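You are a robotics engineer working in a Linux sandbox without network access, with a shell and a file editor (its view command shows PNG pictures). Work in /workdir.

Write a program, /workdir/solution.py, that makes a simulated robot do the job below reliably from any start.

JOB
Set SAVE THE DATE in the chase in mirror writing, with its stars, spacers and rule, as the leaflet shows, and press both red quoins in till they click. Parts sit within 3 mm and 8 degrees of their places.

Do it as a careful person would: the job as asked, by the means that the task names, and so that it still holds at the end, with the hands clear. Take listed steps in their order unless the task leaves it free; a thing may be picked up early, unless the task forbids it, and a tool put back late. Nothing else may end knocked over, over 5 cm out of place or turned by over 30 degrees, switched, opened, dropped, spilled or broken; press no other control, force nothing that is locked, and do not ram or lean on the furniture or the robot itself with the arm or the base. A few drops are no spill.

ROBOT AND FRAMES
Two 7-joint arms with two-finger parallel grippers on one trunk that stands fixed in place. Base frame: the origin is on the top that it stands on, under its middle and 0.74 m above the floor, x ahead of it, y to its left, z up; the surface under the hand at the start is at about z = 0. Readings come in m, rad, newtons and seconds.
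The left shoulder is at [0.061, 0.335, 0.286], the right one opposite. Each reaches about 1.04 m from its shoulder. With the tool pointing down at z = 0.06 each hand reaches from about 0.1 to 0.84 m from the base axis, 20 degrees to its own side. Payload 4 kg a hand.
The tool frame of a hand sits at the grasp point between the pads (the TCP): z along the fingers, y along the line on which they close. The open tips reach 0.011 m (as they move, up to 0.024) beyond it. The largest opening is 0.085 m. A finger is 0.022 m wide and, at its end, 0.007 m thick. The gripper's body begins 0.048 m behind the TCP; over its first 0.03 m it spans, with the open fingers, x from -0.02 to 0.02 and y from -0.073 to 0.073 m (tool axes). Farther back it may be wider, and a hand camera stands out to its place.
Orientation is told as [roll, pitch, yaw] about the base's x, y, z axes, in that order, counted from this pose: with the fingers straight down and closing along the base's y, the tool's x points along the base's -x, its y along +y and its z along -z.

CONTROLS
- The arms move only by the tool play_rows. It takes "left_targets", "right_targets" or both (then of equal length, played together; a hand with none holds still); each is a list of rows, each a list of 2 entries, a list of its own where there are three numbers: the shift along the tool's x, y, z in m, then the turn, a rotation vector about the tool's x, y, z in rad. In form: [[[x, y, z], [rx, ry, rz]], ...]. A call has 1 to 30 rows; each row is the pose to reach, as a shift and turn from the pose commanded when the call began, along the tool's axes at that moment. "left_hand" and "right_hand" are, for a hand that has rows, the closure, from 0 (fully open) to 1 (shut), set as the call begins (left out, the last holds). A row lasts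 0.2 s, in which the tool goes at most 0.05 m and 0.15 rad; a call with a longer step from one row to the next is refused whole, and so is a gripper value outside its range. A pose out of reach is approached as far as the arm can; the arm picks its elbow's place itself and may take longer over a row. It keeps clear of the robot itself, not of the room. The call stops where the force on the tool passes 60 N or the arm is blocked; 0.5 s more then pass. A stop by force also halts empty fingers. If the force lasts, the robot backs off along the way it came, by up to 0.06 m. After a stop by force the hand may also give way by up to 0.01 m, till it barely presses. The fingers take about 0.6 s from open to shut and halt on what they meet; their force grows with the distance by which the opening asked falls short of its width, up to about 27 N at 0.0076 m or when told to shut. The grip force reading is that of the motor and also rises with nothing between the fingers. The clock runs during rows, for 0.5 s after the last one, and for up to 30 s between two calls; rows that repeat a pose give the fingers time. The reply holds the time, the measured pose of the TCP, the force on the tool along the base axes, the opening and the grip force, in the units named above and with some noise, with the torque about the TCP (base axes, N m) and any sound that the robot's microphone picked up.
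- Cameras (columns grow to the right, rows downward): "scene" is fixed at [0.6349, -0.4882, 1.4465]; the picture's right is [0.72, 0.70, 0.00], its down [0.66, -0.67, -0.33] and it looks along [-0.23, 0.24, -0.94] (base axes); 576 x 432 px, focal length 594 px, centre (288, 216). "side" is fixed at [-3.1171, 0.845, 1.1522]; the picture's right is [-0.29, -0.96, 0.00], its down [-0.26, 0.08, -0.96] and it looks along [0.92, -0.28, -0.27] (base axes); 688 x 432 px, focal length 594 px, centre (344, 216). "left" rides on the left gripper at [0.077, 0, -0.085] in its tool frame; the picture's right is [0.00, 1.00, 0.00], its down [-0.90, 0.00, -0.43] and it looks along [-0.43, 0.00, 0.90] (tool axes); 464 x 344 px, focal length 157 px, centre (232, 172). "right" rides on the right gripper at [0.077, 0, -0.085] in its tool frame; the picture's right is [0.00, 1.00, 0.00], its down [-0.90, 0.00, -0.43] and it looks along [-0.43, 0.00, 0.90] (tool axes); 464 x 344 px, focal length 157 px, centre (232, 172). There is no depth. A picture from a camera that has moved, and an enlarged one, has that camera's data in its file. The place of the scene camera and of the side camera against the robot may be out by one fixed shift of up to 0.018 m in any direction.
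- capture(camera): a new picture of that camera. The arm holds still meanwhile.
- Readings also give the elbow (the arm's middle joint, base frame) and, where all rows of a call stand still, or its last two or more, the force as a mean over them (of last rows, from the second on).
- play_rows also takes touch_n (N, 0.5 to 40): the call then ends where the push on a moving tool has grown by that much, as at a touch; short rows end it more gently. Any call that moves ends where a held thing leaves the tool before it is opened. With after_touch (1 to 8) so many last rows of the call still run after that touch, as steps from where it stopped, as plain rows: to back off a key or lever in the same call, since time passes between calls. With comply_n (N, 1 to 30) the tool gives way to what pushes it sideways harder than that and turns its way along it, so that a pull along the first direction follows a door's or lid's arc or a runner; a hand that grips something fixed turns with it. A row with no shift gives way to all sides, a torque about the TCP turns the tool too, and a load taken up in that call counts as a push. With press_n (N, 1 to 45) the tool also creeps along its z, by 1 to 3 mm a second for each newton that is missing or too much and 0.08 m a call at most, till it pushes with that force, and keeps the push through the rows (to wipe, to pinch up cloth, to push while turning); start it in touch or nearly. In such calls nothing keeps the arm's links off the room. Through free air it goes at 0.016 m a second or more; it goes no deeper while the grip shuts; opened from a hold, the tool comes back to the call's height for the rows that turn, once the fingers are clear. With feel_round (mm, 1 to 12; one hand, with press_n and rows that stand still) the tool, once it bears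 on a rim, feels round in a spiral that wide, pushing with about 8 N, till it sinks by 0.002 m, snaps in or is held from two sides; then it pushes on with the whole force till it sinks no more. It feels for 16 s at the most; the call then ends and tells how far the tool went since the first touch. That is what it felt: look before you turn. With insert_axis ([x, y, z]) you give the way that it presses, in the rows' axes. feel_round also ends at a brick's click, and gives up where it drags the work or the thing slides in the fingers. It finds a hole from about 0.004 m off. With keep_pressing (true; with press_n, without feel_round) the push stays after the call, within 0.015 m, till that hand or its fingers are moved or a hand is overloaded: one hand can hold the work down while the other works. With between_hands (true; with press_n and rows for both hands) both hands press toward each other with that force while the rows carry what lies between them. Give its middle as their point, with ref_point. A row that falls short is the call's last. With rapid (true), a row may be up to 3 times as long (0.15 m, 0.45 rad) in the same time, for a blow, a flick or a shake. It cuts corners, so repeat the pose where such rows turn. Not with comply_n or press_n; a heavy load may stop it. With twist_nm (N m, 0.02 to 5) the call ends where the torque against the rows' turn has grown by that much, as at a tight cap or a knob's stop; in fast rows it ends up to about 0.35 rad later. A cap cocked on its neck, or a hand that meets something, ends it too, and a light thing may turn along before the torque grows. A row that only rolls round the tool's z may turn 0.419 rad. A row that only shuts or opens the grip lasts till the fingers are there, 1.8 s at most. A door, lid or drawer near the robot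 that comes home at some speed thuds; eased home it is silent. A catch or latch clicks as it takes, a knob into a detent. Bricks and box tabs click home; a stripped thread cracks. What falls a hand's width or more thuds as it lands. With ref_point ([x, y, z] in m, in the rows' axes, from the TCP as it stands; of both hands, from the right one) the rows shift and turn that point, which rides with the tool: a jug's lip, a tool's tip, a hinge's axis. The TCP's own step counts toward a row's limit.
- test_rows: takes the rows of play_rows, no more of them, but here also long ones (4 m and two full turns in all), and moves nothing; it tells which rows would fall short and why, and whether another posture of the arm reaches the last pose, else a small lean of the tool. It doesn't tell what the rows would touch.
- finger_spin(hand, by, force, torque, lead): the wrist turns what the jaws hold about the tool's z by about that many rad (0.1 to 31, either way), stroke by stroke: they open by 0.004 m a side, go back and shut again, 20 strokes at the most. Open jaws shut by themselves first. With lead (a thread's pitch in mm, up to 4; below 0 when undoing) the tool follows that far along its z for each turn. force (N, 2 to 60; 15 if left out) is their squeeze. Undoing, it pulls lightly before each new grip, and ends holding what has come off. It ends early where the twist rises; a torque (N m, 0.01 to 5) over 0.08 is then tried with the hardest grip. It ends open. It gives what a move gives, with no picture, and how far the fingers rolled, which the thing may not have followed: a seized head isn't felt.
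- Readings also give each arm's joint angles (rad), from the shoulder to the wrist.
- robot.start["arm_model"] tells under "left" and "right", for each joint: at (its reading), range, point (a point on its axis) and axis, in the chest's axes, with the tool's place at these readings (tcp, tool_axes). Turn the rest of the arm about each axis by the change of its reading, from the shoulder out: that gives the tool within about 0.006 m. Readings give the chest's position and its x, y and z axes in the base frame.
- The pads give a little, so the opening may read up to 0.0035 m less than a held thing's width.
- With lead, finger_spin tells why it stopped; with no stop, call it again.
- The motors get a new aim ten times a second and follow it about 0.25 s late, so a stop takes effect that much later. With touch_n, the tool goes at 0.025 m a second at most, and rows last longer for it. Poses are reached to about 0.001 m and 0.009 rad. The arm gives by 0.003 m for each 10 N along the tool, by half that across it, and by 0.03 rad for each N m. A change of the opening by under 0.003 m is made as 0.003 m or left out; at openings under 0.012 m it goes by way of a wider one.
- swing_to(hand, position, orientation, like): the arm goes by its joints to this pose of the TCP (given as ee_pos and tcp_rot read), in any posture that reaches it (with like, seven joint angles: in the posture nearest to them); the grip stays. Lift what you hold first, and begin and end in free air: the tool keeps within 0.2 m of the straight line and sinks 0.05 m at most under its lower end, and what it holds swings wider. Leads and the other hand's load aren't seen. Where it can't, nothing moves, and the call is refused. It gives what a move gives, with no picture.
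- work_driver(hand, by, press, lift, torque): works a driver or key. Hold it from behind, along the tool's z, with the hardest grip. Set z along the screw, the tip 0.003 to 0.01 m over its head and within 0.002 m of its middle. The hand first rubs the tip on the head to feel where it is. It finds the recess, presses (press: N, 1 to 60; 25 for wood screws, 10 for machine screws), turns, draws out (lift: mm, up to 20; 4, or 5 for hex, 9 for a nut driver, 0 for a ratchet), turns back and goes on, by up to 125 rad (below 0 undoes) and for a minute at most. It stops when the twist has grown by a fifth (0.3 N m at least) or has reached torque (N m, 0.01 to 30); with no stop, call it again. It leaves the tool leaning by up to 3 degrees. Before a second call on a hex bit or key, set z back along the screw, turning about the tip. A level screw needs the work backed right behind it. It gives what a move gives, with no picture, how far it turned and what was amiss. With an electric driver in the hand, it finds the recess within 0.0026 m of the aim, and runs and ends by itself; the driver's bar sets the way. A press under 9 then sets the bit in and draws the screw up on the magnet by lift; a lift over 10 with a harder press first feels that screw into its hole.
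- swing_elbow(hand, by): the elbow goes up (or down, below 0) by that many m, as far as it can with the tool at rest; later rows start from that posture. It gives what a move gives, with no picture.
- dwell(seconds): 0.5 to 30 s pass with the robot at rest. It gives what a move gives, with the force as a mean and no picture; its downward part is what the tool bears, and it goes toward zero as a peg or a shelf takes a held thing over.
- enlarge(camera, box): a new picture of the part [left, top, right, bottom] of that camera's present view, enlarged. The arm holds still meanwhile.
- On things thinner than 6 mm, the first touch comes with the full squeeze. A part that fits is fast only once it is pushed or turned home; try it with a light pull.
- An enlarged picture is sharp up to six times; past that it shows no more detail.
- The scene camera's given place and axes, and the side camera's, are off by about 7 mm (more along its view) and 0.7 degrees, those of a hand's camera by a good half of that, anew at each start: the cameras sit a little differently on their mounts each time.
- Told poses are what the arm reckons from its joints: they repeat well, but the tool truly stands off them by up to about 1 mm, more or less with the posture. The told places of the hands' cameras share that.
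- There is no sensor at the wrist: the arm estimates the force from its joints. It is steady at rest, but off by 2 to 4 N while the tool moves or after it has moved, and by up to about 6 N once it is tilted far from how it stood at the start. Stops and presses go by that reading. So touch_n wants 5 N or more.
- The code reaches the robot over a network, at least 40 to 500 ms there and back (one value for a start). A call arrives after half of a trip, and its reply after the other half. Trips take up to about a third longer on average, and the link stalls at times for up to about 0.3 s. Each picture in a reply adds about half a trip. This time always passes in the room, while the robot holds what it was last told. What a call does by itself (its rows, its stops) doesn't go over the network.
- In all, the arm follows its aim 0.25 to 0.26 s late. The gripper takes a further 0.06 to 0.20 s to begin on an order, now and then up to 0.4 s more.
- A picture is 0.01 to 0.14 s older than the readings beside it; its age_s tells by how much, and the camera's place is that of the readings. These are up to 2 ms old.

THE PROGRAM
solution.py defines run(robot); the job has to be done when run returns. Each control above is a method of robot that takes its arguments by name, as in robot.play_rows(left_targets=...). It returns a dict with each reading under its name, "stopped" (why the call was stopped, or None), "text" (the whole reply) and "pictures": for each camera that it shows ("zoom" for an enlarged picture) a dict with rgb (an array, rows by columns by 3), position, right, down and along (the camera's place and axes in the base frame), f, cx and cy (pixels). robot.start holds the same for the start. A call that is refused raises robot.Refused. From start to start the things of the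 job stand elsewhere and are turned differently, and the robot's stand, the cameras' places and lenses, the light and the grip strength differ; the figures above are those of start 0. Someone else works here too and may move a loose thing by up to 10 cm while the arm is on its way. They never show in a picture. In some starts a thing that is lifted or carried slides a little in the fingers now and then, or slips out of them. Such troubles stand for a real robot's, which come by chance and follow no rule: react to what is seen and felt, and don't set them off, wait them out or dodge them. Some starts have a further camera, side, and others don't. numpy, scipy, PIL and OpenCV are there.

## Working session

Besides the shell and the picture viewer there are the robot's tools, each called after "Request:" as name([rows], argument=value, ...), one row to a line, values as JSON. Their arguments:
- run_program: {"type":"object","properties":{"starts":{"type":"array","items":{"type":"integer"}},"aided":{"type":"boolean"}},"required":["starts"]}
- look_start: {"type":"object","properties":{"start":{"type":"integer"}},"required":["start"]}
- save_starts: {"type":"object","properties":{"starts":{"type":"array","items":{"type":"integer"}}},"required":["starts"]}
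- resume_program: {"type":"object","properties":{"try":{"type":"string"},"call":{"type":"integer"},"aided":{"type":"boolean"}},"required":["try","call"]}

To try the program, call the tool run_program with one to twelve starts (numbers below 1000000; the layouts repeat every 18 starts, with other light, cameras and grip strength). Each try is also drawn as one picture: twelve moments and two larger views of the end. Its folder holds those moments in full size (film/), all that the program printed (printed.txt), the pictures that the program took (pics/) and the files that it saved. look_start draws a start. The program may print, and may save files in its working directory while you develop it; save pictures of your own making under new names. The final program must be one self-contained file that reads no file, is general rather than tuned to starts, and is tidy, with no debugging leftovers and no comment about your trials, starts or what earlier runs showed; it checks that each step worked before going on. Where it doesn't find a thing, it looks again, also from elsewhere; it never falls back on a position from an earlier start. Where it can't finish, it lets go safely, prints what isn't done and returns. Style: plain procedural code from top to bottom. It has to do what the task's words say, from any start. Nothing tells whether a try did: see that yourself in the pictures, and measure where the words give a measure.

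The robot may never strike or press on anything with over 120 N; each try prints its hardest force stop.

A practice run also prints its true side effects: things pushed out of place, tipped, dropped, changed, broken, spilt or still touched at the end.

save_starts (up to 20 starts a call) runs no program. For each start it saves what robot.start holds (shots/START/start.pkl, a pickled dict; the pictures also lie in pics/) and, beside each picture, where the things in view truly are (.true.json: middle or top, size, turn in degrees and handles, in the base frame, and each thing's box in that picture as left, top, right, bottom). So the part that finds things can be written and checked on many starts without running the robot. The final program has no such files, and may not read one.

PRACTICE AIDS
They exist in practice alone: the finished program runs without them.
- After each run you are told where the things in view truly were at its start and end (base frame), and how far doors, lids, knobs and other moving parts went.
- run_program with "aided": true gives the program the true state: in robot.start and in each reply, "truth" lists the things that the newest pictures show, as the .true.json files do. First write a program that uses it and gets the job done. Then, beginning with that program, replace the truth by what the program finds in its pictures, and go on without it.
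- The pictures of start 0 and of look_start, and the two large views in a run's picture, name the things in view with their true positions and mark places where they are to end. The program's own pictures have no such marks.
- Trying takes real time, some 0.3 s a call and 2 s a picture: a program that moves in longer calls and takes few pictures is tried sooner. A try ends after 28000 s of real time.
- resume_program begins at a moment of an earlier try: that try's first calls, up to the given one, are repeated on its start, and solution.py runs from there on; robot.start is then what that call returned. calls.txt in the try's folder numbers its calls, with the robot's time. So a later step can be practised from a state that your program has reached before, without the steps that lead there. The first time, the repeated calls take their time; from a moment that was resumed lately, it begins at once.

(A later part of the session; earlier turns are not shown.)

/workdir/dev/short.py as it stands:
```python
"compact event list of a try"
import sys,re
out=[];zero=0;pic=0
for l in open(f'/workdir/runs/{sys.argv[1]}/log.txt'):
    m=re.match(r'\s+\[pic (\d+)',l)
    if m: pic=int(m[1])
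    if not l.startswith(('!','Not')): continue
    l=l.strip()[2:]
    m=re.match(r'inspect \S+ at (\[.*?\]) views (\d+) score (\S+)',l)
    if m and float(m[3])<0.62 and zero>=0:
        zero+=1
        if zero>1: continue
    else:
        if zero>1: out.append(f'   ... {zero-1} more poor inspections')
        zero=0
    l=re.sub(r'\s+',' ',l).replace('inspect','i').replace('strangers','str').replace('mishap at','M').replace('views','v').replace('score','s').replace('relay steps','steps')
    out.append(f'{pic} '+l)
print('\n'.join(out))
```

Request:
run_program(starts=[44,47,46,45])

```text
start 44: the program ran to its end; ended at 1407 s after 637 calls; force stops 0; side effects: none; picture: runs/023_start44/film.png
truly, at the start (base frame, m): type chase middle [0.284, 0.002, 0.009], turned -82.0 degrees; letter s block middle [0.254, -0.248, 0.017], turned -83.0 degrees; letter a block middle [0.215, 0.342, 0.017], turned -93.0 degrees; letter v block middle [0.334, 0.261, 0.017], turned -103.0 degrees; letter e block middle [0.345, 0.318, 0.017], turned -99.0 degrees; letter t block middle [0.261, -0.305, 0.017], turned -88.0 degrees; letter h block middle [0.269, -0.363, 0.017], turned -82.0 degrees; letter e block middle [0.327, -0.297, 0.017], turned -83.0 degrees; spacer block middle [0.27, 0.273, 0.015], turned -101.0 degrees; star block middle [0.29, 0.387, 0.017], turned -96.0 degrees; letter d block middle [0.311, -0.182, 0.017], turned -91.0 degrees; letter a block middle [0.28, 0.33, 0.017], turned -106.0 degrees; letter t block middle [0.204, -0.372, 0.017], turned -76.0 degrees; letter e block middle [0.194, 0.228, 0.017], turned -107.0 degrees; star block middle [0.246, -0.19, 0.017], turned -74.0 degrees; spacer block middle [0.205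, 0.285, 0.015], turned -106.0 degrees
truly, at the end (base frame, m): type chase middle [0.284, 0.002, 0.009], turned -82.0 degrees; letter s block middle [0.337, -0.073, 0.02], turned -82.0 degrees; letter a block middle [0.215, 0.342, 0.017], turned -93.0 degrees; letter v block middle [0.334, 0.261, 0.017], turned -103.0 degrees; letter e block middle [0.345, 0.318, 0.017], turned -99.0 degrees; spacer block middle [0.181, -0.199, 0.015], turned -73.0 degrees; letter t block middle [0.261, -0.305, 0.017], turned -88.0 degrees; letter h block middle [0.269, -0.363, 0.017], turned -82.0 degrees; letter e block middle [0.327, -0.297, 0.017], turned -83.0 degrees; spacer block middle [0.27, 0.273, 0.015], turned -101.0 degrees; star block middle [0.29, 0.387, 0.017], turned -96.0 degrees; letter d block middle [0.31, -0.182, 0.017], turned -91.0 degrees; letter a block middle [0.334, -0.054, 0.02], turned -82.0 degrees; letter t block middle [0.204, -0.372, 0.017], turned -76.0 degrees; letter e block middle [0.194, 0.228, 0.017], turned -107.0 degrees; star block middle [0.246, -0.19, 0.017], turned -74.0 degrees
END real 1904 pictures 146

start 47: the program ran to its end; ended at 1632 s after 832 calls; force stops 0; side effects: none; picture: runs/023_start47/film.png
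truly, at the start (base frame, m): type chase middle [0.377, -0.039, 0.009], turned -78.0 degrees; letter s block middle [0.326, -0.297, 0.017], turned -75.0 degrees; letter a block middle [0.33, 0.3, 0.017], turned -92.0 degrees; letter v block middle [0.451, 0.222, 0.017], turned -101.0 degrees; letter e block middle [0.46, 0.279, 0.017], turned -98.0 degrees; spacer block middle [0.248, -0.258, 0.015], turned -66.0 degrees; letter t block middle [0.341, -0.353, 0.017], turned -81.0 degrees; letter h block middle [0.356, -0.409, 0.017], turned -74.0 degrees; letter e block middle [0.405, -0.336, 0.017], turned -76.0 degrees; spacer block middle [0.386, 0.232, 0.015], turned -100.0 degrees; star block middle [0.404, 0.347, 0.017], turned -94.0 degrees; letter d block middle [0.375, -0.224, 0.017], turned -84.0 degrees; letter a block middle [0.395, 0.289, 0.017], turned -105.0 degrees; letter t block middle [0.293, -0.426, 0.017], turned -69.0 degrees; letter e block middle [0.312, 0.185, 0.017], turned -105.0 degrees; star block middle [0.311, -0.241, 0.017], turned -67.0 degrees
truly, at the end (base frame, m): type chase middle [0.377, -0.039, 0.009], turned -78.0 degrees; letter s block middle [0.435, -0.11, 0.02], turned -78.0 degrees; letter a block middle [0.33, 0.3, 0.017], turned -92.0 degrees; letter v block middle [0.451, 0.222, 0.017], turned -101.0 degrees; letter e block middle [0.46, 0.279, 0.017], turned -98.0 degrees; spacer block middle [0.248, -0.258, 0.015], turned -66.0 degrees; letter t block middle [0.341, -0.353, 0.017], turned -81.0 degrees; letter h block middle [0.356, -0.409, 0.017], turned -74.0 degrees; letter e block middle [0.405, -0.336, 0.017], turned -76.0 degrees; spacer block middle [0.386, 0.232, 0.015], turned -100.0 degrees; star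 block middle [0.404, 0.347, 0.017], turned -94.0 degrees; letter d block middle [0.376, -0.234, 0.017], turned -110.0 degrees; letter a block middle [0.431, -0.091, 0.02], turned -78.0 degrees; letter t block middle [0.293, -0.426, 0.017], turned -69.0 degrees; letter e block middle [0.312, 0.185, 0.017], turned -105.0 degrees; star block middle [0.311, -0.241, 0.017], turned -67.0 degrees
! STUCK the rule cannot be set: the fingers met something above the rule
Not done: the A at [0.063 0.042] in the chase
END real 2296 pictures 229

start 46: the program ran to its end; ended at 1448 s after 725 calls; force stops 0; side effects: none; picture: runs/023_start46/film.png
truly, at the start (base frame, m): type chase middle [0.332, -0.022, 0.009], turned -89.0 degrees; letter a block middle [0.318, 0.332, 0.017], turned -106.0 degrees; letter v block middle [0.416, 0.226, 0.017], turned -116.0 degrees; letter e block middle [0.439, 0.279, 0.017], turned -113.0 degrees; letter t block middle [0.329, -0.376, 0.017], turned -70.0 degrees; letter h block middle [0.354, -0.428, 0.017], turned -64.0 degrees; letter e block middle [0.388, -0.347, 0.017], turned -65.0 degrees; spacer block middle [0.355, 0.253, 0.015], turned -115.0 degrees; star block middle [0.402, 0.359, 0.017], turned -109.0 degrees; letter d block middle [0.338, -0.243, 0.017], turned -73.0 degrees; letter a block middle [0.379, 0.306, 0.017], turned -119.0 degrees; letter e block middle [0.272, 0.226, 0.017], turned -120.0 degrees; spacer block middle [0.295, 0.279, 0.015], turned -119.0 degrees; double rule middle [0.475, -0.027, 0.012], turned 61.0 degrees; spring quoin middle [0.393, 0.173, 0.015], turned -114.0 degrees; type leaflet middle [0.645, 0.01, 0.133], turned -89.0 degrees
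truly, at the end (base frame, m): type chase middle [0.332, -0.022, 0.009], turned -89.0 degrees; letter s block middle [0.375, -0.103, 0.02], turned -89.0 degrees; letter a block middle [0.46, 0.04, 0.012], turned 119.0 degrees; letter v block middle [0.416, 0.226, 0.017], turned -116.0 degrees; letter e block middle [0.439, 0.279, 0.017], turned -113.0 degrees; spacer block middle [0.219, -0.3, 0.015], turned -55.0 degrees; letter t block middle [0.329, -0.376, 0.017], turned -70.0 degrees; letter h block middle [0.354, -0.428, 0.017], turned -64.0 degrees; letter e block middle [0.388, -0.347, 0.017], turned -65.0 degrees; spacer block middle [0.355, 0.253, 0.015], turned -115.0 degrees; star block middle [0.402, 0.359, 0.017], turned -109.0 degrees; letter d block middle [0.337, -0.252, 0.017], turned -80.0 degrees; letter a block middle [0.375, -0.084, 0.02], turned -89.0 degrees; letter t block middle [0.295, -0.457, 0.017], turned -58.0 degrees; letter e block middle [0.272, 0.226, 0.017], turned -120.0 degrees; star block middle [0.279, -0.271, 0.017], turned -56.0 degrees
END real 1992 pictures 179

start 45: the program ran to its end; ended at 6915 s after 3364 calls; force stops 0; side effects: none; picture: runs/023_start45/film.png
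truly, at the start (base frame, m): type chase middle [0.273, -0.028, 0.009], turned 81.0 degrees; letter s block middle [0.267, -0.295, 0.017], turned -70.0 degrees; letter a block middle [0.319, 0.279, 0.017], turned -84.0 degrees; letter v block middle [0.449, 0.218, 0.017], turned -94.0 degrees; letter e block middle [0.451, 0.276, 0.017], turned -90.0 degrees; letter t block middle [0.288, -0.349, 0.017], turned -75.0 degrees; letter h block middle [0.308, -0.403, 0.017], turned -69.0 degrees; letter e block middle [0.349, -0.326, 0.017], turned -70.0 degrees; spacer block middle [0.383, 0.22, 0.015], turned -93.0 degrees; star block middle [0.386, 0.336, 0.017], turned -87.0 degrees; letter d block middle [0.308, -0.217, 0.017], turned -78.0 degrees; letter a block middle [0.385, 0.278, 0.017], turned -97.0 degrees; letter t block middle [0.246, -0.427, 0.017], turned -63.0 degrees; letter e block middle [0.316, 0.163, 0.017], turned -98.0 degrees; star block middle [0.246, -0.241, 0.017], turned -61.0 degrees; spacer block middle [0.317, 0.221, 0.015], turned -97.0 degrees
truly, at the end (base frame, m): type chase middle [0.273, -0.027, 0.009], turned 81.0 degrees; letter s block middle [0.244, 0.06, 0.02], turned 81.0 degrees; letter a block middle [0.241, 0.041, 0.02], turned 81.0 degrees; letter v block middle [0.449, 0.218, 0.017], turned -94.0 degrees; letter e block middle [0.451, 0.276, 0.017], turned -90.0 degrees; spacer block middle [0.185, -0.264, 0.015], turned -60.0 degrees; letter t block middle [0.288, -0.349, 0.017], turned -75.0 degrees; letter h block middle [0.308, -0.403, 0.017], turned -69.0 degrees; letter e block middle [0.349, -0.326, 0.017], turned -70.0 degrees; spacer block middle [0.388, 0.215, 0.015], turned -89.0 degrees; star block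 middle [0.386, 0.336, 0.017], turned -87.0 degrees; letter d block middle [0.308, -0.217, 0.017], turned -78.0 degrees; letter a block middle [0.355, 0.239, 0.017], turned -136.0 degrees; letter t block middle [0.246, -0.427, 0.017], turned -63.0 degrees; letter e block middle [0.316, 0.163, 0.017], turned -98.0 degrees; star block middle [0.246, -0.241, 0.017], turned -61.0 degrees
! STUCK the rule cannot be set: the fingers met something above the rule
Not done: the A at [0.063 0.042] in the chase
END real 8020 pictures 1329
```

```bash
cd /workdir; for s in 44 47; do echo "=== $s"; python3 dev/short.py 023_start$s | cut -c1-170 | head -90; done
```

```text
=== 44
15 DROPPED rule at 119.2
19 i rule at [0.434 0.236] v 4 s 1.10 pos [0.417 0.207 0.021] up [0. 0. 1.] str []
19 rule: left cost 14.29 pick [-0. 0.] twist 1.0 clock 137.4 steps 0 to [0.44 0.48 0. ] lean -0.00 twist -1.4
19 drag [ 0.026 0. -0. ] touched True z 2.2
23 i rule at [0.438 0.212] v 4 s 1.08 pos [0.437 0.211 0.021] up [-0. -0. 1.] str [[0.438, 0.212, 0.02]]
24 DROPPED rule at 196.5
29 i rule at [0.322 0.053] v 5 s 0.98 pos [0.322 0.05 0.038] up [-0. 0. 1.] str []
29 rule: right cost 1.24 pick [0. 0.] twist 1.2 clock 223.0 steps 0 to [ 0.46 -0.34 0. ] lean -0.00 twist -1.2
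33 i rule at [ 0.461 -0.34 ] v 4 s 1.06 pos [ 0.461 -0.34 0.021] up [-0. -0. 1.] str [[0.461, -0.34, 0.02]]
34 DROPPED rule at 303.9
39 i rule at [ 0.368 -0.161] v 5 s 0.88 pos [ 0.372 -0.15 0.012] up [0.12 0.99 0.05] str []
39 rule: left cost 14.07 pick [-0.44 0.05] twist -1.5 clock 321.9 steps 1 to [ 0.46 -0.32 0. ] lean 1.00 twist 0.6
43 i rule at [ 0.456 -0.328] v 4 s 0.87 pos [ 0.464 -0.312 0.06 ] up [-1. 0. 0.] str []
43 rule: right cost 11.30 pick [-0. 0.] twist -2.0 clock 407.6 steps 1 to [ 0.48 -0.36 0. ] lean -0.00 twist 1.7
43 drag [ 0.01 0. -0. ] touched True z -0.7
47 i rule at [ 0.41 -0.286] v 4 s 0.88 pos [ 0.4 -0.299 0.011] up [ 0.09 -1. 0.03] str [[0.41, -0.286, 0.02]]
47 rule: left cost 16.96 pick [0.98 0.05] twist 0.6 clock 435.3 steps 1 to [ 0.12 -0.08 0. ] lean -0.50 twist 2.1
52 i rule at [ 0.126 -0.088] v 5 s 0.86 pos [ 0.112 -0.073 0.06 ] up [-1. 0. 0.] str []
52 rule: right cost 15.38 pick [-0. -0.] twist -0.6 clock 507.0 steps 1 to [ 0.26 -0.5 0. ] lean -0.00 twist -0.1
56 i rule at [ 0.266 -0.493] v 4 s 0.60 pos [ 0.224 -0.409 0.01 ] up [ 0.02 0.98 -0.21] str []
61 i rule at [ 0.22 -0.54] v 5 s 0.80 pos [ 0.267 -0.494 0.06 ] up [-1. -0. 0.] str []
64 i rule at [ 0.267 -0.494] v 3 s 0.92 pos [ 0.266 -0.494 0.06 ] up [-1. -0. -0.] str []
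64 rule: right cost 6.95 pick [-0.47 0. ] twist 1.5 clock 631.1 steps 0 to [0.06 0.14 0. ] lean 1.10 twist 1.5
64 drag [ 0.01 0. -0. ] touched True z -0.5
69 i rule at [ 0.269 -0.501] v 5 s 0.93 pos [ 0.267 -0.494 0.06 ] up [1. 0. 0.] str []
69 rule: right cost 6.81 pick [-0.47 0. ] twist 1.5 clock 657.5 steps 0 to [0.06 0.14 0. ] lean 1.10 twist 1.5
74 i rule at [0.06 0.14] v 5 s 0.97 pos [0.059 0.14 0.021] up [-0. -0. 1.] str [[0.06, 0.14, 0.02]]
79 DROPPED S at 796.9
84 i S at [ 0.301 -0.148] v 5 s 0.92 pos [ 0.308 -0.125 0.008] up [-1. 0. 0.] str []
84 S: left cost 25.09 pick [0. 0.] twist 2.2 clock 813.8 steps 1 to [ 0.4 -0.14 0. ] lean -0.00 twist -1.6
84 drag [-0.013 -0.013 -0. ] touched True z -0.5
89 i S at [ 0.287 -0.133] v 5 s 0.87 pos [ 0.301 -0.131 0.008] up [ 1. -0. 0.] str []
89 S: left cost 13.98 pick [ 0.1 -0. ] twist -0.8 clock 846.3 steps 1 to [ 0.16 -0.1 0. ] lean 0.10 twist 1.4
94 i S at [ 0.16 -0.091] v 5 s 0.90 pos [ 0.158 -0.091 0.008] up [-1. -0. 0.] str []
94 S: right cost 5.51 pick [-0.47 0. ] twist 0.4 clock 895.9 steps 0 to [0.06 0.14 0. ] lean 1.10 twist 1.4
99 i S at [0.061 0.14 ] v 5 s 1.23 pos [0.061 0.14 0.021] up [0. 0. 1.] str [[0.061, 0.14, 0.021]]
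100 DROPPED S at 991.4
105 i S at [ 0.321 -0.062] v 5 s 0.87 pos [ 0.326 -0.017 0.021] up [ 0.88 -0.47 0.01] str []
105 S: left cost 9.15 pick [-0.01 0.01] twist -2.1 clock 1008.5 steps 1 to [ 0.4 -0.02 0. ] lean -0.50 twist -1.7
110 i S at [ 0.394 -0.013] v 5 s 0.91 pos [ 0.393 -0.014 0.008] up [ 1. -0. 0.] str []
110 S: right cost 7.03 pick [-0.47 -0. ] twist 1.5 clock 1081.4 steps 0 to [0.06 0.12 0. ] lean 1.10 twist 1.9
110 drag [ 0.01 0. -0. ] touched True z -0.6
114 i S at [ 0.41 -0.022] v 4 s 0.95 pos [ 0.403 -0.014 0.008] up [ 1. -0. -0.] str []
114 S: right cost 8.26 pick [-0.57 -0. ] twist 1.5 clock 1113.1 steps 0 to [0.1 0.16 0. ] lean 1.00 twist 1.8
119 i S at [0.1 0.16] v 5 s 1.18 pos [0.1 0.16 0.021] up [0. 0. 1.] str [[0.1, 0.16, 0.021]]
124 DROPPED A at 1219.5
129 i A at [0.326 0.005] v 5 s 1.16 pos [ 0.335 -0.016 0.032] up [-0.01 -0.4 0.92] str []
129 A: left cost 1.04 pick [0.01 0.01] twist -2.1 clock 1236.3 steps 0 to [ 0.4 -0.02 0. ] lean -0.40 twist -1.3
134 i A at [ 0.399 -0.021] v 5 s 1.18 pos [ 0.4 -0.021 0.021] up [-0. -0. 1.] str [[0.399, -0.021, 0.021]]
135 DROPPED A at 1334.4
140 i A at [ 0.398 -0.033] v 5 s 1.15 pos [ 0.398 -0.033 0.021] up [0. 0. 1.] str [[0.398, -0.033, 0.021]]
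=== 47
15 DROPPED rule at 82.1
20 i rule at [ 0.324 -0.043] v 5 s 1.07 pos [ 0.329 -0.042 0.029] up [-0. -0. 1.] str []
20 rule: right cost 0.66 pick [-0. 0.] twist 1.0 clock 97.7 steps 0 to [0.18 0.1 0. ] lean -0.00 twist -1.6
20 drag [ 0.004 0.009 -0. ] touched True z 2.3
25 i rule at [ 0.333 -0.033] v 5 s 1.12 pos [ 0.331 -0.035 0.029] up [ 0. -0. 1.] str []
25 rule: right cost 0.62 pick [0. 0.] twist 1.0 clock 127.0 steps 0 to [0.18 0.1 0. ] lean -0.00 twist -1.7
30 i rule at [0.179 0.1 ] v 5 s 1.08 pos [0.179 0.1 0.021] up [-0. -0. 1.] str [[0.179, 0.1, 0.02]]
31 DROPPED rule at 199.9
36 i rule at [ 0.356 -0.024] v 5 s 0.82 pos [ 0.342 -0.031 0.013] up [0. 1. 0.] str []
36 rule: right cost 43.80 pick [-0.47 -0. ] twist -2.2 clock 214.9 steps 1 to [0.14 0.12 0. ] lean 1.10 twist 1.6
36 drag [ 0.01 -0.024 -0. ] touched True z -0.8
41 i rule at [ 0.342 -0.057] v 5 s 0.79 pos [ 0.328 -0.053 0.02 ] up [0.01 0.92 0.4 ] str []
41 rule: right cost 45.55 pick [-0.44 -0.45] twist 1.2 clock 246.1 steps 1 to [0.14 0.12 0. ] lean 1.10 twist 1.6
41 M 262.9: the fingers met something above the rule
46 i rule at [ 0.328 -0.053] v 5 s 0.82 pos [ 0.328 -0.053 0.019] up [ 0. -0.93 0.37] str []
46 rule: right cost 46.94 pick [-0.61 -0.47] twist 1.3 clock 280.9 steps 1 to [0.18 0.12 0. ] lean 0.90 twist 1.9
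46 drag [-0.009 -0.004 -0. ] touched True z -7.6
51 i rule at [ 0.328 -0.055] v 5 s 0.78 pos [ 0.345 -0.049 0.012] up [ 0. -1. -0.] str []
51 rule: right cost 47.19 pick [-0.47 0. ] twist -2.1 clock 310.7 steps 1 to [0.16 0.1 0. ] lean 1.10 twist 1.5
51 M 327.6: the fingers met something above the rule
56 i rule at [ 0.345 -0.049] v 5 s 0.79 pos [ 0.345 -0.049 0.012] up [ 0. -1. -0.] str []
56 rule: right cost 48.54 pick [-0.47 -0. ] twist 1.0 clock 343.6 steps 1 to [0.16 0.08 0. ] lean 1.10 twist 1.6
56 drag [-0.01 0.024 -0. ] touched True z -0.9
61 i rule at [ 0.325 -0.027] v 5 s 0.79 pos [ 0.341 -0.03 0.012] up [ 0. 1. -0.] str []
61 rule: right cost 43.89 pick [-0.47 0. ] twist -2.2 clock 374.1 steps 1 to [0.16 0.1 0. ] lean 1.10 twist 1.6
61 M 388.9: the fingers met something above the rule
66 i rule at [ 0.341 -0.03 ] v 5 s 0.82 pos [ 0.341 -0.031 0.012] up [ 0. 1. -0.] str []
66 rule: right cost 47.54 pick [-0.47 -0. ] twist 0.9 clock 405.2 steps 1 to [0.16 0.08 0. ] lean 1.10 twist 1.7
66 drag [-0. -0.01 -0. ] touched True z -0.9
71 i rule at [ 0.331 -0.043] v 5 s 0.81 pos [ 0.343 -0.038 0.012] up [-0. -1. -0.] str []
71 rule: right cost 49.55 pick [-0.47 -0. ] twist 0.9 clock 433.9 steps 1 to [0.16 0.1 0. ] lean 1.10 twist 1.6
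71 M 455.3: the fingers met something above the rule
76 i rule at [ 0.343 -0.038] v 5 s 0.83 pos [ 0.343 -0.038 0.012] up [ 0. -1. -0.] str []
76 rule: right cost 52.25 pick [0.97 0. ] twist -2.2 clock 471.2 steps 1 to [0.18 0.1 0. ] lean -0.60 twist -1.9
76 drag [ 0.007 -0.007 -0. ] touched True z -0.7
81 i rule at [ 0.34 -0.048] v 5 s 0.78 pos [ 0.327 -0.047 0.02 ] up [-0. -0.91 0.41] str []
81 rule: right cost 53.93 pick [-0.61 -0.52] twist 1.3 clock 505.1 steps 1 to [0.18 0.1 0. ] lean 0.90 twist 1.8
81 M 521.8: the fingers met something above the rule
86 i rule at [ 0.327 -0.047] v 5 s 0.82 pos [ 0.326 -0.046 0.02 ] up [0. 0.92 0.38] str []
86 rule: right cost 57.65 pick [-0.44 -0.44] twist 1.2 clock 540.5 steps 1 to [0.14 0.12 0. ] lean 1.10 twist 1.6
86 drag [-0.009 -0.004 -0. ] touched True z -8.2
91 i rule at [ 0.326 -0.048] v 5 s 0.78 pos [ 0.344 -0.043 0.012] up [ 0. 1. -0.] str []
91 rule: right cost 55.04 pick [-0.47 0. ] twist -2.1 clock 576.5 steps 1 to [0.16 0.1 0. ] lean 1.10 twist 1.6
91 M 596.1: the fingers met something above the rule
96 i rule at [ 0.344 -0.043] v 5 s 0.81 pos [ 0.344 -0.043 0.013] up [-0. -1. -0.] str []
96 rule: left cost 54.82 pick [-0.47 0. ] twist -0.4 clock 612.1 steps 1 to [ 0.14 -0.1 0. ] lean 1.10 twist -1.5
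96 drag [ 0.007 -0.007 -0. ] touched True z -1.2
101 i rule at [ 0.341 -0.053] v 5 s 0.78 pos [ 0.327 -0.05 0.02 ] up [-0. 0.91 0.41] str []
101 rule: right cost 57.22 pick [-0.42 -0.46] twist 1.2 clock 640.9 steps 1 to [0.14 0.12 0. ] lean 1.10 twist 1.6
101 M 659.0: the fingers met something above the rule
106 i rule at [ 0.327 -0.05 ] v 5 s 0.80 pos [ 0.327 -0.051 0.02 ] up [0.01 0.92 0.38] str []
106 rule: right cost 57.20 pick [ 0.94 -0.7 ] twist 0.5 clock 677.1 steps 1 to [ 0.14 -0.1 0. ] lean -0.50 twist -1.2
106 drag [-0.013 0.013 -0. ] touched True z -6.6
111 i rule at [ 0.324 -0.037] v 5 s 0.80 pos [ 0.343 -0.039 0.012] up [-0. 1. -0.] str []
111 rule: right cost 54.20 pick [0.97 0. ] twist -2.2 clock 708.3 steps 1 to [0.18 0.1 0. ] lean -0.60 twist -2.0
111 M 724.0: the fingers met something above the rule
116 i rule at [ 0.343 -0.039] v 5 s 0.80 pos [ 0.343 -0.039 0.013] up [-0. 1. -0.] str []
116 rule: right cost 57.37 pick [0.97 0. ] twist -2.2 clock 741.6 steps 1 to [0.18 0.1 0. ] lean -0.60 twist -2.2
116 drag [ 0.007 -0.007 -0. ] touched True z -1.5
121 i rule at [ 0.34 -0.049] v 5 s 0.79 pos [ 0.326 -0.045 0.021] up [ 0.01 -0.91 0.42] str []
121 rule: right cost 65.60 pick [-0.41 -0.48] twist 1.2 clock 776.7 steps 1 to [0.18 0.1 0. ] lean 1.10 twist 2.0
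121 M 799.7: the fingers met something above the rule
126 i rule at [ 0.326 -0.045] v 5 s 0.80 pos [ 0.326 -0.045 0.02 ] up [-0. -0.92 0.39] str []
126 rule: right cost 65.34 pick [ 0.94 -0.72] twist 0.4 clock 817.8 steps 1 to [ 0.14 -0.1 0. ] lean -0.50 twist -1.8
126 drag [-0.009 -0.004 -0. ] touched True z -6.0
131 i rule at [ 0.326 -0.047] v 5 s 0.78 pos [ 0.344 -0.042 0.012] up [-0. 1. 0.] str []
131 rule: left cost 65.36 pick [-0.37 -0. ] twist -0.4 clock 853.9 steps 1 to [ 0.14 -0.1 0. ] lean 1.20 twist -1.6
131 M 887.1: the fingers met something above the rule
136 i rule at [ 0.344 -0.042] v 5 s 0.82 pos [ 0.344 -0.041 0.012] up [0. 1. 0.] str []
136 rule: right cost 65.28 pick [ 0.97 -0. ] twist -2.2 clock 902.6 steps 1 to [0.18 0.1 0. ] lean -0.60 twist -1.9
136 drag [ 0. 0.01 -0. ] touched True z -0.7
141 i rule at [ 0.334 -0.033] v 5 s 0.76 pos [ 0.343 -0.031 0.013] up [-0. 1. -0.] str []
141 rule: right cost 56.31 pick [-0.47 0. ] twist -2.2 clock 939.4 steps 1 to [0.14 0.12 0. ] lean 1.10 twist 1.7
141 M 972.5: the fingers met something above the rule
146 i rule at [ 0.343 -0.031] v 5 s 0.76 pos [ 0.343 -0.031 0.013] up [-0.01 -0.91 -0.4 ] str []
146 rule: right cost 63.77 pick [-0.42 -0.46] twist 1.2 clock 988.6 steps 1 to [0.16 0.08 0. ] lean 1.10 twist 1.6
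146 drag [-0.007 -0.017 -0. ] touched True z -9.7
151 i rule at [ 0.327 -0.05 ] v 5 s 0.77 pos [ 0.343 -0.037 0.012] up [-0. -1. 0.] str []
151 rule: right cost 63.34 pick [ 0.97 -0. ] twist -2.2 clock 1020.1 steps 1 to [0.18 0.1 0. ] lean -0.60 twist -1.9
151 M 1042.9: the fingers met something above the rule
151 STUCK the rule cannot be set: the fingers met something above the rule
152 DROPPED S at 1066.1
157 i S at [ 0.382 -0.203] v 5 s 0.88 pos [ 0.393 -0.208 0.013] up [1. 0. 0.] str []
157 S: right cost 9.88 pick [-0. -0.] twist 1.2 clock 1081.1 steps 1 to [0.24 0.04 0. ] lean -0.00 twist -1.6
162 i S at [0.232 0.044] v 5 s 0.97 pos [0.233 0.043 0.008] up [ 1. -0. -0.] str []
162 S: right cost 4.45 pick [-0.47 -0. ] twist 1.6 clock 1128.5 steps 0 to [0.14 0.14 0. ] lean 1.10 twist 1.7
162 drag [ 0.01 0. -0. ] touched False z -15.9
167 i S at [0.252 0.039] v 5 s 0.87 pos [0.159 0.011 0.008] up [ 1. -0. 0.] str []
171 i S at [0.159 0.011] v 4 s 0.91 pos [0.159 0.011 0.008] up [-1. 0. -0.] str []
171 S: left cost 11.57 pick [-0.1 0. ] twist 0.8 clock 1170.2 steps 1 to [0.26 0.08 0. ] lean -0.10 twist 0.3
```

```bash
cd /workdir && for s in 46 45; do echo "=== $s"; python3 dev/short.py 023_start$s | cut -c1-170 | head -80; done
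```

```text
=== 46
15 DROPPED rule at 94.8
20 i rule at [ 0.448 -0.028] v 5 s 0.93 pos [ 0.438 -0.028 0.004] up [-0. 1. -0.] str [[0.448, -0.028, 0.02]]
20 rule: left cost 16.83 pick [-0.37 -0. ] twist -1.0 clock 110.2 steps 1 to [ 0.48 -0.24 0. ] lean 1.20 twist 0.8
20 drag [ 0.01 0. -0. ] touched True z -0.6
25 i rule at [ 0.456 -0.031] v 5 s 0.94 pos [ 0.447 -0.027 0.004] up [-0. -1. -0.] str [[0.456, -0.031, 0.02]]
25 rule: left cost 16.99 pick [-0.37 -0. ] twist -1.1 clock 142.4 steps 1 to [ 0.48 -0.2 0. ] lean 1.20 twist 0.9
25 M 173.1: the rule has slipped out of the fingers
30 i rule at [ 0.449 -0.027] v 5 s 0.91 pos [ 0.439 -0.022 0.004] up [-0. -1. -0.] str [[0.449, -0.027, 0.02]]
30 rule: left cost 18.75 pick [-0.37 0. ] twist 2.0 clock 197.0 steps 1 to [ 0.48 -0.2 0. ] lean 1.20 twist 0.9
35 i rule at [ 0.481 -0.192] v 5 s 0.82 pos [ 0.48 -0.21 0.06] up [ 1. 0. -0.] str []
35 rule: right cost 4.86 pick [ 0.97 -0. ] twist 1.2 clock 264.6 steps 0 to [ 0.5 -0.26 0. ] lean -0.60 twist 2.0
35 drag [ 0.01 0. -0. ] touched True z -0.5
39 i rule at [ 0.491 -0.2 ] v 4 s 0.74 pos [ 0.479 -0.21 0.06 ] up [-1. 0. 0.] str []
39 rule: right cost 4.74 pick [0.97 0. ] twist 1.3 clock 303.1 steps 0 to [ 0.5 -0.28 0. ] lean -0.60 twist 1.7
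44 i rule at [ 0.5 -0.279] v 5 s 1.08 pos [ 0.501 -0.28 0.021] up [-0. -0. 1.] str [[0.5, -0.279, 0.02]]
45 DROPPED rule at 381.1
50 i rule at [ 0.36 -0.069] v 5 s 1.09 pos [ 0.357 -0.059 0.039] up [ 0. -0. 1.] str []
50 rule: left cost 0.56 pick [0. 0.] twist -0.6 clock 397.9 steps 0 to [ 0.18 -0.08 0. ] lean -0.00 twist 1.7
55 i rule at [ 0.182 -0.08 ] v 5 s 1.06 pos [ 0.181 -0.08 0.021] up [0. 0. 1.] str [[0.182, -0.08, 0.02]]
56 DROPPED rule at 482.1
61 i rule at [ 0.205 -0.065] v 5 s 0.88 pos [ 0.208 -0.072 0.004] up [-0. -1. -0.] str [[0.205, -0.065, 0.02]]
61 rule: left cost 17.06 pick [-0.37 -0. ] twist 2.0 clock 498.7 steps 1 to [ 0.48 -0.2 0. ] lean 1.20 twist 0.9
61 drag [-0.018 0. -0. ] touched True z -0.3
66 i rule at [ 0.185 -0.063] v 5 s 0.91 pos [ 0.191 -0.074 0.004] up [-0. -1. 0.] str [[0.185, -0.063, 0.02]]
66 rule: left cost 16.83 pick [-0.37 0. ] twist 2.0 clock 538.5 steps 1 to [ 0.16 -0.12 0. ] lean 1.20 twist -1.8
71 i rule at [ 0.16 -0.111] v 5 s 0.86 pos [ 0.161 -0.13 0.06 ] up [-1. 0. 0.] str []
71 rule: left cost 11.18 pick [-0. -0.] twist -1.7 clock 596.8 steps 1 to [ 0.18 -0.08 0. ] lean -0.00 twist 1.5
76 i rule at [ 0.179 -0.072] v 5 s 0.88 pos [ 0.18 -0.071 0.06 ] up [-1. -0. 0.] str []
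76 rule: right cost 4.00 pick [-0.47 0. ] twist 0.7 clock 650.9 steps 0 to [0.18 0.12 0. ] lean 1.10 twist 1.9
76 drag [ 0.01 0. -0. ] touched True z -0.4
81 i rule at [ 0.267 -0.067] v 5 s 0.82 pos [ 0.24 -0.081 0.019] up [-0.23 -0.97 0.07] str [[0.267, -0.067, 0.02]]
81 rule: left cost 18.00 pick [ 0.84 -0.11] twist -1.9 clock 680.1 steps 1 to [0.18 0.06 0. ] lean -0.50 twist 0.4
86 i rule at [0.187 0.067] v 5 s 0.82 pos [0.175 0.053 0.06 ] up [ 1. 0. -0.] str []
86 rule: left cost 6.36 pick [-0.47 0. ] twist -1.1 clock 732.1 steps 0 to [ 0.12 -0.14 0. ] lean 1.10 twist -1.8
91 i rule at [ 0.121 -0.14 ] v 5 s 1.11 pos [ 0.12 -0.14 0.021] up [ 0. -0. 1.] str [[0.121, -0.14, 0.02]]
96 DROPPED S at 839.6
101 i S at [ 0.34 -0.214] v 5 s 0.88 pos [ 0.343 -0.229 0.013] up [ 1. -0. 0.] str []
101 S: right cost 5.41 pick [-0.47 -0. ] twist -2.0 clock 854.9 steps 0 to [ 0.46 -0.24 0. ] lean 1.10 twist -1.9
101 drag [-0.01 0.024 -0. ] touched True z 7.0
106 i S at [ 0.334 -0.194] v 5 s 0.87 pos [ 0.347 -0.226 0.013] up [ 1. -0. 0.] str []
106 S: right cost 7.96 pick [-0.47 -0. ] twist -1.8 clock 885.6 steps 0 to [ 0.42 -0.2 0. ] lean 1.10 twist -2.2
111 i S at [ 0.42 -0.2 ] v 5 s 1.11 pos [ 0.419 -0.2 0.021] up [-0. -0. 1.] str [[0.42, -0.2, 0.021]]
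112 DROPPED S at 955.9
117 i S at [ 0.421 -0.199] v 5 s 0.89 pos [ 0.397 -0.215 0.013] up [-0.86 -0.5 -0.01] str []
117 S: left cost 8.95 pick [0.43 0.01] twist -1.3 clock 971.3 steps 1 to [ 0.42 -0.2 0. ] lean -0.10 twist 1.6
122 i S at [ 0.414 -0.194] v 5 s 0.90 pos [ 0.414 -0.193 0.008] up [-1. 0. 0.] str []
122 S: right cost 3.46 pick [-0.47 -0. ] twist 1.8 clock 1044.1 steps 0 to [ 0.48 -0.14 0. ] lean 1.10 twist -1.7
122 drag [ 0.01 0. -0. ] touched True z -0.8
127 i S at [ 0.43 -0.201] v 5 s 0.93 pos [ 0.424 -0.192 0.008] up [-1. 0. 0.] str []
127 S: right cost 3.52 pick [-0.47 -0. ] twist 1.8 clock 1073.8 steps 0 to [ 0.46 -0.18 0. ] lean 1.10 twist -1.9
132 i S at [ 0.46 -0.179] v 5 s 1.17 pos [ 0.46 -0.179 0.021] up [-0. -0. 1.] str [[0.46, -0.179, 0.021]]
137 M 1173.3: the A is not where it was
142 i A at [0.317 0.302] v 5 s 1.31 pos [0.317 0.302 0.026] up [ 0. -0. 1.] str [[0.317, 0.302, 0.026]]
143 DROPPED A at 1208.3
148 i A at [0.358 0.027] v 5 s 1.07 pos [0.379 0.008 0.032] up [ 0.01 -0.62 0.78] str []
148 A: left cost 1.10 pick [-0.27 0.01] twist 0.6 clock 1223.7 steps 0 to [0.46 0.04 0. ] lean 0.40 twist 0.8
153 i A at [0.46 0.04] v 5 s 1.17 pos [0.46 0.04 0.021] up [-0. -0. 1.] str [[0.46, 0.04, 0.021]]
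154 DROPPED A at 1286.5
159 i A at [ 0.426 -0.01 ] v 5 s 1.00 pos [0.459 0.028 0.013] up [ 0. 1. -0.] str []
163 i A at [0.459 0.028] v 4 s 0.91 pos [0.459 0.028 0.013] up [ 0. 1. -0.] str []
163 A: left cost 3.88 pick [1.07 0. ] twist 1.9 clock 1317.3 steps 0 to [0.46 0.04 0. ] lean -0.50 twist -1.7
163 drag [ 0.01 0. -0. ] touched True z -0.4
168 i A at [0.473 0.037] v 5 s 0.99 pos [0.47 0.027 0.013] up [ 0. 1. -0.] str []
168 A: left cost 3.91 pick [1.07 0. ] twist 1.8 clock 1346.1 steps 0 to [0.46 0.04 0. ] lean -0.50 twist -2.0
173 i A at [0.461 0.04 ] v 5 s 1.26 pos [0.461 0.04 0.021] up [0. 0. 1.] str [[0.461, 0.04, 0.021]]
=== 45
15 DROPPED rule at 82.2
20 i rule at [0.445 0.019] v 5 s 0.93 pos [0.437 0.025 0.004] up [0. 1. 0.] str [[0.445, 0.019, 0.02]]
20 rule: left cost 17.09 pick [-0.37 0. ] twist -1.4 clock 96.5 steps 1 to [ 0.48 -0.24 0. ] lean 1.20 twist 0.8
20 drag [ 0.01 0. -0. ] touched True z -0.0
25 i rule at [0.456 0.02 ] v 5 s 0.91 pos [0.448 0.027 0.004] up [ 0. -1. 0.] str [[0.456, 0.02, 0.02]]
25 rule: left cost 16.84 pick [-0.37 0. ] twist -1.5 clock 130.7 steps 1 to [ 0.44 -0.1 0. ] lean 1.20 twist 1.1
30 i rule at [ 0.442 -0.109] v 5 s 0.79 pos [ 0.439 -0.09 0.06 ] up [ 1. -0. -0.] str []
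30 rule: right cost 3.64 pick [1.07 0. ] twist -2.0 clock 204.4 steps 0 to [ 0.44 -0.14 0. ] lean -0.50 twist 1.7
35 i rule at [ 0.439 -0.14 ] v 5 s 1.08 pos [ 0.439 -0.14 0.022] up [-0. -0. 1.] str [[0.439, -0.14, 0.02]]
36 DROPPED rule at 283.0
41 i rule at [ 0.301 -0.048] v 5 s 0.71 pos [ 0.3 -0.05 0.015] up [0. 1. 0.] str []
46 i rule at [0.36 0.02] v 5 s 0.72 pos [ 0.321 -0.052 0.013] up [ 0.01 1. -0.09] str []
50 i rule at [ 0.321 -0.052] v 4 s 0.71 pos [ 0.32 -0.053 0.015] up [ 0. -1. -0.] str []
55 i rule at [ 0.36 -0.12] v 5 s 0.71 pos [ 0.319 -0.052 0.013] up [-0. -1. -0.] str []
59 i rule at [ 0.319 -0.052] v 4 s 0.69 pos [ 0.3 -0.05 0.015] up [-0. -1. 0.] str []
64 i rule at [0.22 0.02] v 5 s 0.72 pos [ 0.301 -0.049 0.013] up [ 0. -1. -0.] str []
68 i rule at [ 0.301 -0.049] v 4 s 0.72 pos [ 0.319 -0.052 0.013] up [-0.02 0.89 -0.46] str []
73 i rule at [ 0.22 -0.12] v 5 s 0.65 pos [ 0.298 -0.063 0.014] up [-0. 0.97 -0.26] str []
77 i rule at [ 0.298 -0.063] v 4 s 0.73 pos [ 0.32 -0.052 0.013] up [ 0. -0.89 -0.46] str []
82 i rule at [0.385 0.25 ] v 5 s 0.50 pos [0.333 0.155 0.024] up [0.01 0.84 0.54] str []
   ... 5 more poor inspections
111 i rule at [ 0.22 -0.26] v 5 s 0.67 pos [ 0.167 -0.327 0.021] up [0. 0.37 0.93] str []
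115 i rule at [ 0.167 -0.327] v 4 s 0.56 pos [ 0.157 -0.314 0.006] up [ 0.02 0.39 -0.92] str []
   ... 1 more poor inspections
124 i rule at [ 0.08 -0.12] v 5 s 0.62 pos [ 0.185 -0.226 0.007] up [-0. 0.99 -0.14] str []
128 i rule at [ 0.185 -0.226] v 4 s 0.56 pos [ 0.161 -0.304 0.006] up [-0.06 -0.68 -0.73] str []
133 i rule at [ 0.5 -0.26] v 5 s 0.65 pos [ 0.402 -0.347 0.009] up [-0. -1. -0.] str []
137 i rule at [ 0.402 -0.347] v 4 s 0.58 pos [ 0.402 -0.347 0.009] up [ 0. 1. -0.] str []
   ... 5 more poor inspections
166 i rule at [0.5 0.3] v 4 s 0.65 pos [0.492 0.225 0.021] up [ 0. -0. 1.] str []
170 i rule at [0.492 0.225] v 4 s 0.57 pos [0.49 0.309 0.006] up [-0.02 0.99 -0.11] str []
   ... 9 more poor inspections
212 rule: right cost 45.93 pick [-0.42 -0.53] twist 0.8 clock 1138.8 steps 1 to [ 0.46 -0.1 0. ] lean 1.10 twist -1.6
212 drag [-0.007 0.007 -0. ] touched True z -10.1
217 i rule at [ 0.304 -0.044] v 5 s 0.73 pos [ 0.299 -0.048 0.014] up [-0. -1. 0.] str []
222 i rule at [0.36 0.02] v 5 s 0.69 pos [ 0.321 -0.052 0.015] up [-0. -1. 0.] str []
226 i rule at [ 0.321 -0.052] v 4 s 0.71 pos [ 0.3 -0.048 0.013] up [-0.01 -0.96 -0.26] str []
231 i rule at [ 0.36 -0.12] v 5 s 0.75 pos [ 0.319 -0.051 0.013] up [-0. -1. -0.] str []
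235 i rule at [ 0.319 -0.051] v 4 s 0.70 pos [ 0.32 -0.051 0.013] up [-0.03 0.9 -0.42] str []
240 i rule at [0.22 0.02] v 5 s 0.71 pos [ 0.301 -0.048 0.013] up [-0. 1. -0.] str []
244 i rule at [ 0.301 -0.048] v 4 s 0.70 pos [ 0.301 -0.047 0.015] up [-0.01 -0.85 -0.52] str []
249 i rule at [ 0.22 -0.12] v 5 s 0.69 pos [ 0.319 -0.067 0.019] up [0. 0.94 0.33] str []
253 i rule at [ 0.319 -0.067] v 4 s 0.74 pos [ 0.301 -0.047 0.015] up [ 0.01 0.93 -0.36] str []
253 rule: left cost 41.16 pick [-0.42 -0.41] twist -0.5 clock 1316.6 steps 1 to [ 0.46 -0.2 0. ] lean 1.10 twist 0.9
253 M 1343.2: the fingers met something above the rule
258 i rule at [ 0.301 -0.047] v 5 s 0.78 pos [ 0.321 -0.051 0.012] up [ 0. -1. -0.] str []
258 rule: right cost 45.49 pick [-0.47 -0. ] twist 0.6 clock 1359.5 steps 1 to [ 0.44 -0.1 0. ] lean 1.10 twist -1.6
258 drag [ 0.01 0. -0. ] touched True z -0.6
263 i rule at [ 0.321 -0.049] v 5 s 0.77 pos [ 0.302 -0.048 0.012] up [0. 1. 0.] str []
263 rule: left cost 47.62 pick [-0.47 0. ] twist -0.7 clock 1389.7 steps 1 to [ 0.44 -0.12 0. ] lean 1.10 twist 1.0
263 M 1404.4: the fingers met something above the rule
268 i rule at [ 0.302 -0.048] v 5 s 0.74 pos [ 0.303 -0.048 0.013] up [-0. 1. -0.] str []
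268 rule: right cost 46.58 pick [-0.47 0. ] twist 0.6 clock 1420.3 steps 1 to [ 0.44 -0.1 0. ] lean 1.10 twist 1.4
268 drag [ 0.009 0.004 -0. ] touched True z -1.2
273 i rule at [ 0.322 -0.046] v 5 s 0.76 pos [ 0.322 -0.051 0.013] up [-0. -1. 0.] str []
273 rule: right cost 46.16 pick [-0.47 0. ] twist 0.6 clock 1450.1 steps 1 to [ 0.46 -0.12 0. ] lean 1.10 twist -1.8
273 M 1473.2: the fingers met something above the rule
278 i rule at [ 0.322 -0.051] v 5 s 0.74 pos [ 0.323 -0.051 0.014] up [-0. -1. 0.] str []
278 rule: left cost 48.02 pick [-0.47 0. ] twist 2.4 clock 1489.2 steps 1 to [ 0.46 -0.14 0. ] lean 1.10 twist 1.0
278 drag [-0.01 0. -0. ] touched True z -2.0
283 i rule at [ 0.303 -0.05 ] v 5 s 0.72 pos [ 0.3 -0.048 0.013] up [-0. -1. -0.] str []
288 i rule at [0.36 0.02] v 5 s 0.72 pos [ 0.319 -0.051 0.013] up [0. 1. 0.] str []
292 i rule at [ 0.319 -0.051] v 4 s 0.70 pos [ 0.32 -0.052 0.015] up [0. 0.99 0.14] str []
297 i rule at [ 0.36 -0.12] v 5 s 0.75 pos [ 0.319 -0.051 0.013] up [-0. 1. 0.] str []
301 i rule at [ 0.319 -0.051] v 4 s 0.72 pos [ 0.32 -0.052 0.019] up [-0.01 0.98 0.18] str []
306 i rule at [0.22 0.02] v 5 s 0.70 pos [ 0.301 -0.049 0.013] up [-0. 1. -0.] str []
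310 i rule at [ 0.301 -0.049] v 4 s 0.71 pos [ 0.3 -0.048 0.014] up [ 0.03 1. -0.06] str []
315 i rule at [ 0.22 -0.12] v 5 s 0.64 pos [ 0.298 -0.063 0.012] up [-0. 1. -0.] str []
319 i rule at [ 0.298 -0.063] v 4 s 0.71 pos [ 0.318 -0.051 0.012] up [ 0.02 -0.87 -0.5 ] str []
324 i rule at [0.385 0.25 ] v 5 s 0.50 pos [0.403 0.27 0.026] up [0. 0. 1.] str []
   ... 6 more poor inspections
357 i rule at [ 0.22 -0.26] v 5 s 0.63 pos [ 0.159 -0.305 0.021] up [0. 0.37 0.93] str []
361 i rule at [ 0.159 -0.305] v 4 s 0.57 pos [ 0.189 -0.226 0.006] up [-0. 0.86 -0.51] str []
   ... 1 more poor inspections
370 i rule at [ 0.08 -0.12] v 5 s 0.63 pos [ 0.185 -0.225 0.008] up [ 0.03 -1. -0.09] str []
374 i rule at [ 0.185 -0.225] v 4 s 0.57 pos [ 0.161 -0.302 0.007] up [-0.01 -0.65 -0.76] str []
379 i rule at [ 0.5 -0.26] v 5 s 0.68 pos [ 0.402 -0.347 0.009] up [-0. -1. -0.] str []
383 i rule at [ 0.402 -0.347] v 4 s 0.56 pos [ 0.401 -0.347 0.009] up [ 0. 1. -0.] str []
   ... 5 more poor inspections
412 i rule at [0.5 0.3] v 4 s 0.67 pos [0.492 0.229 0.021] up [-0. -0. 1.] str []
```

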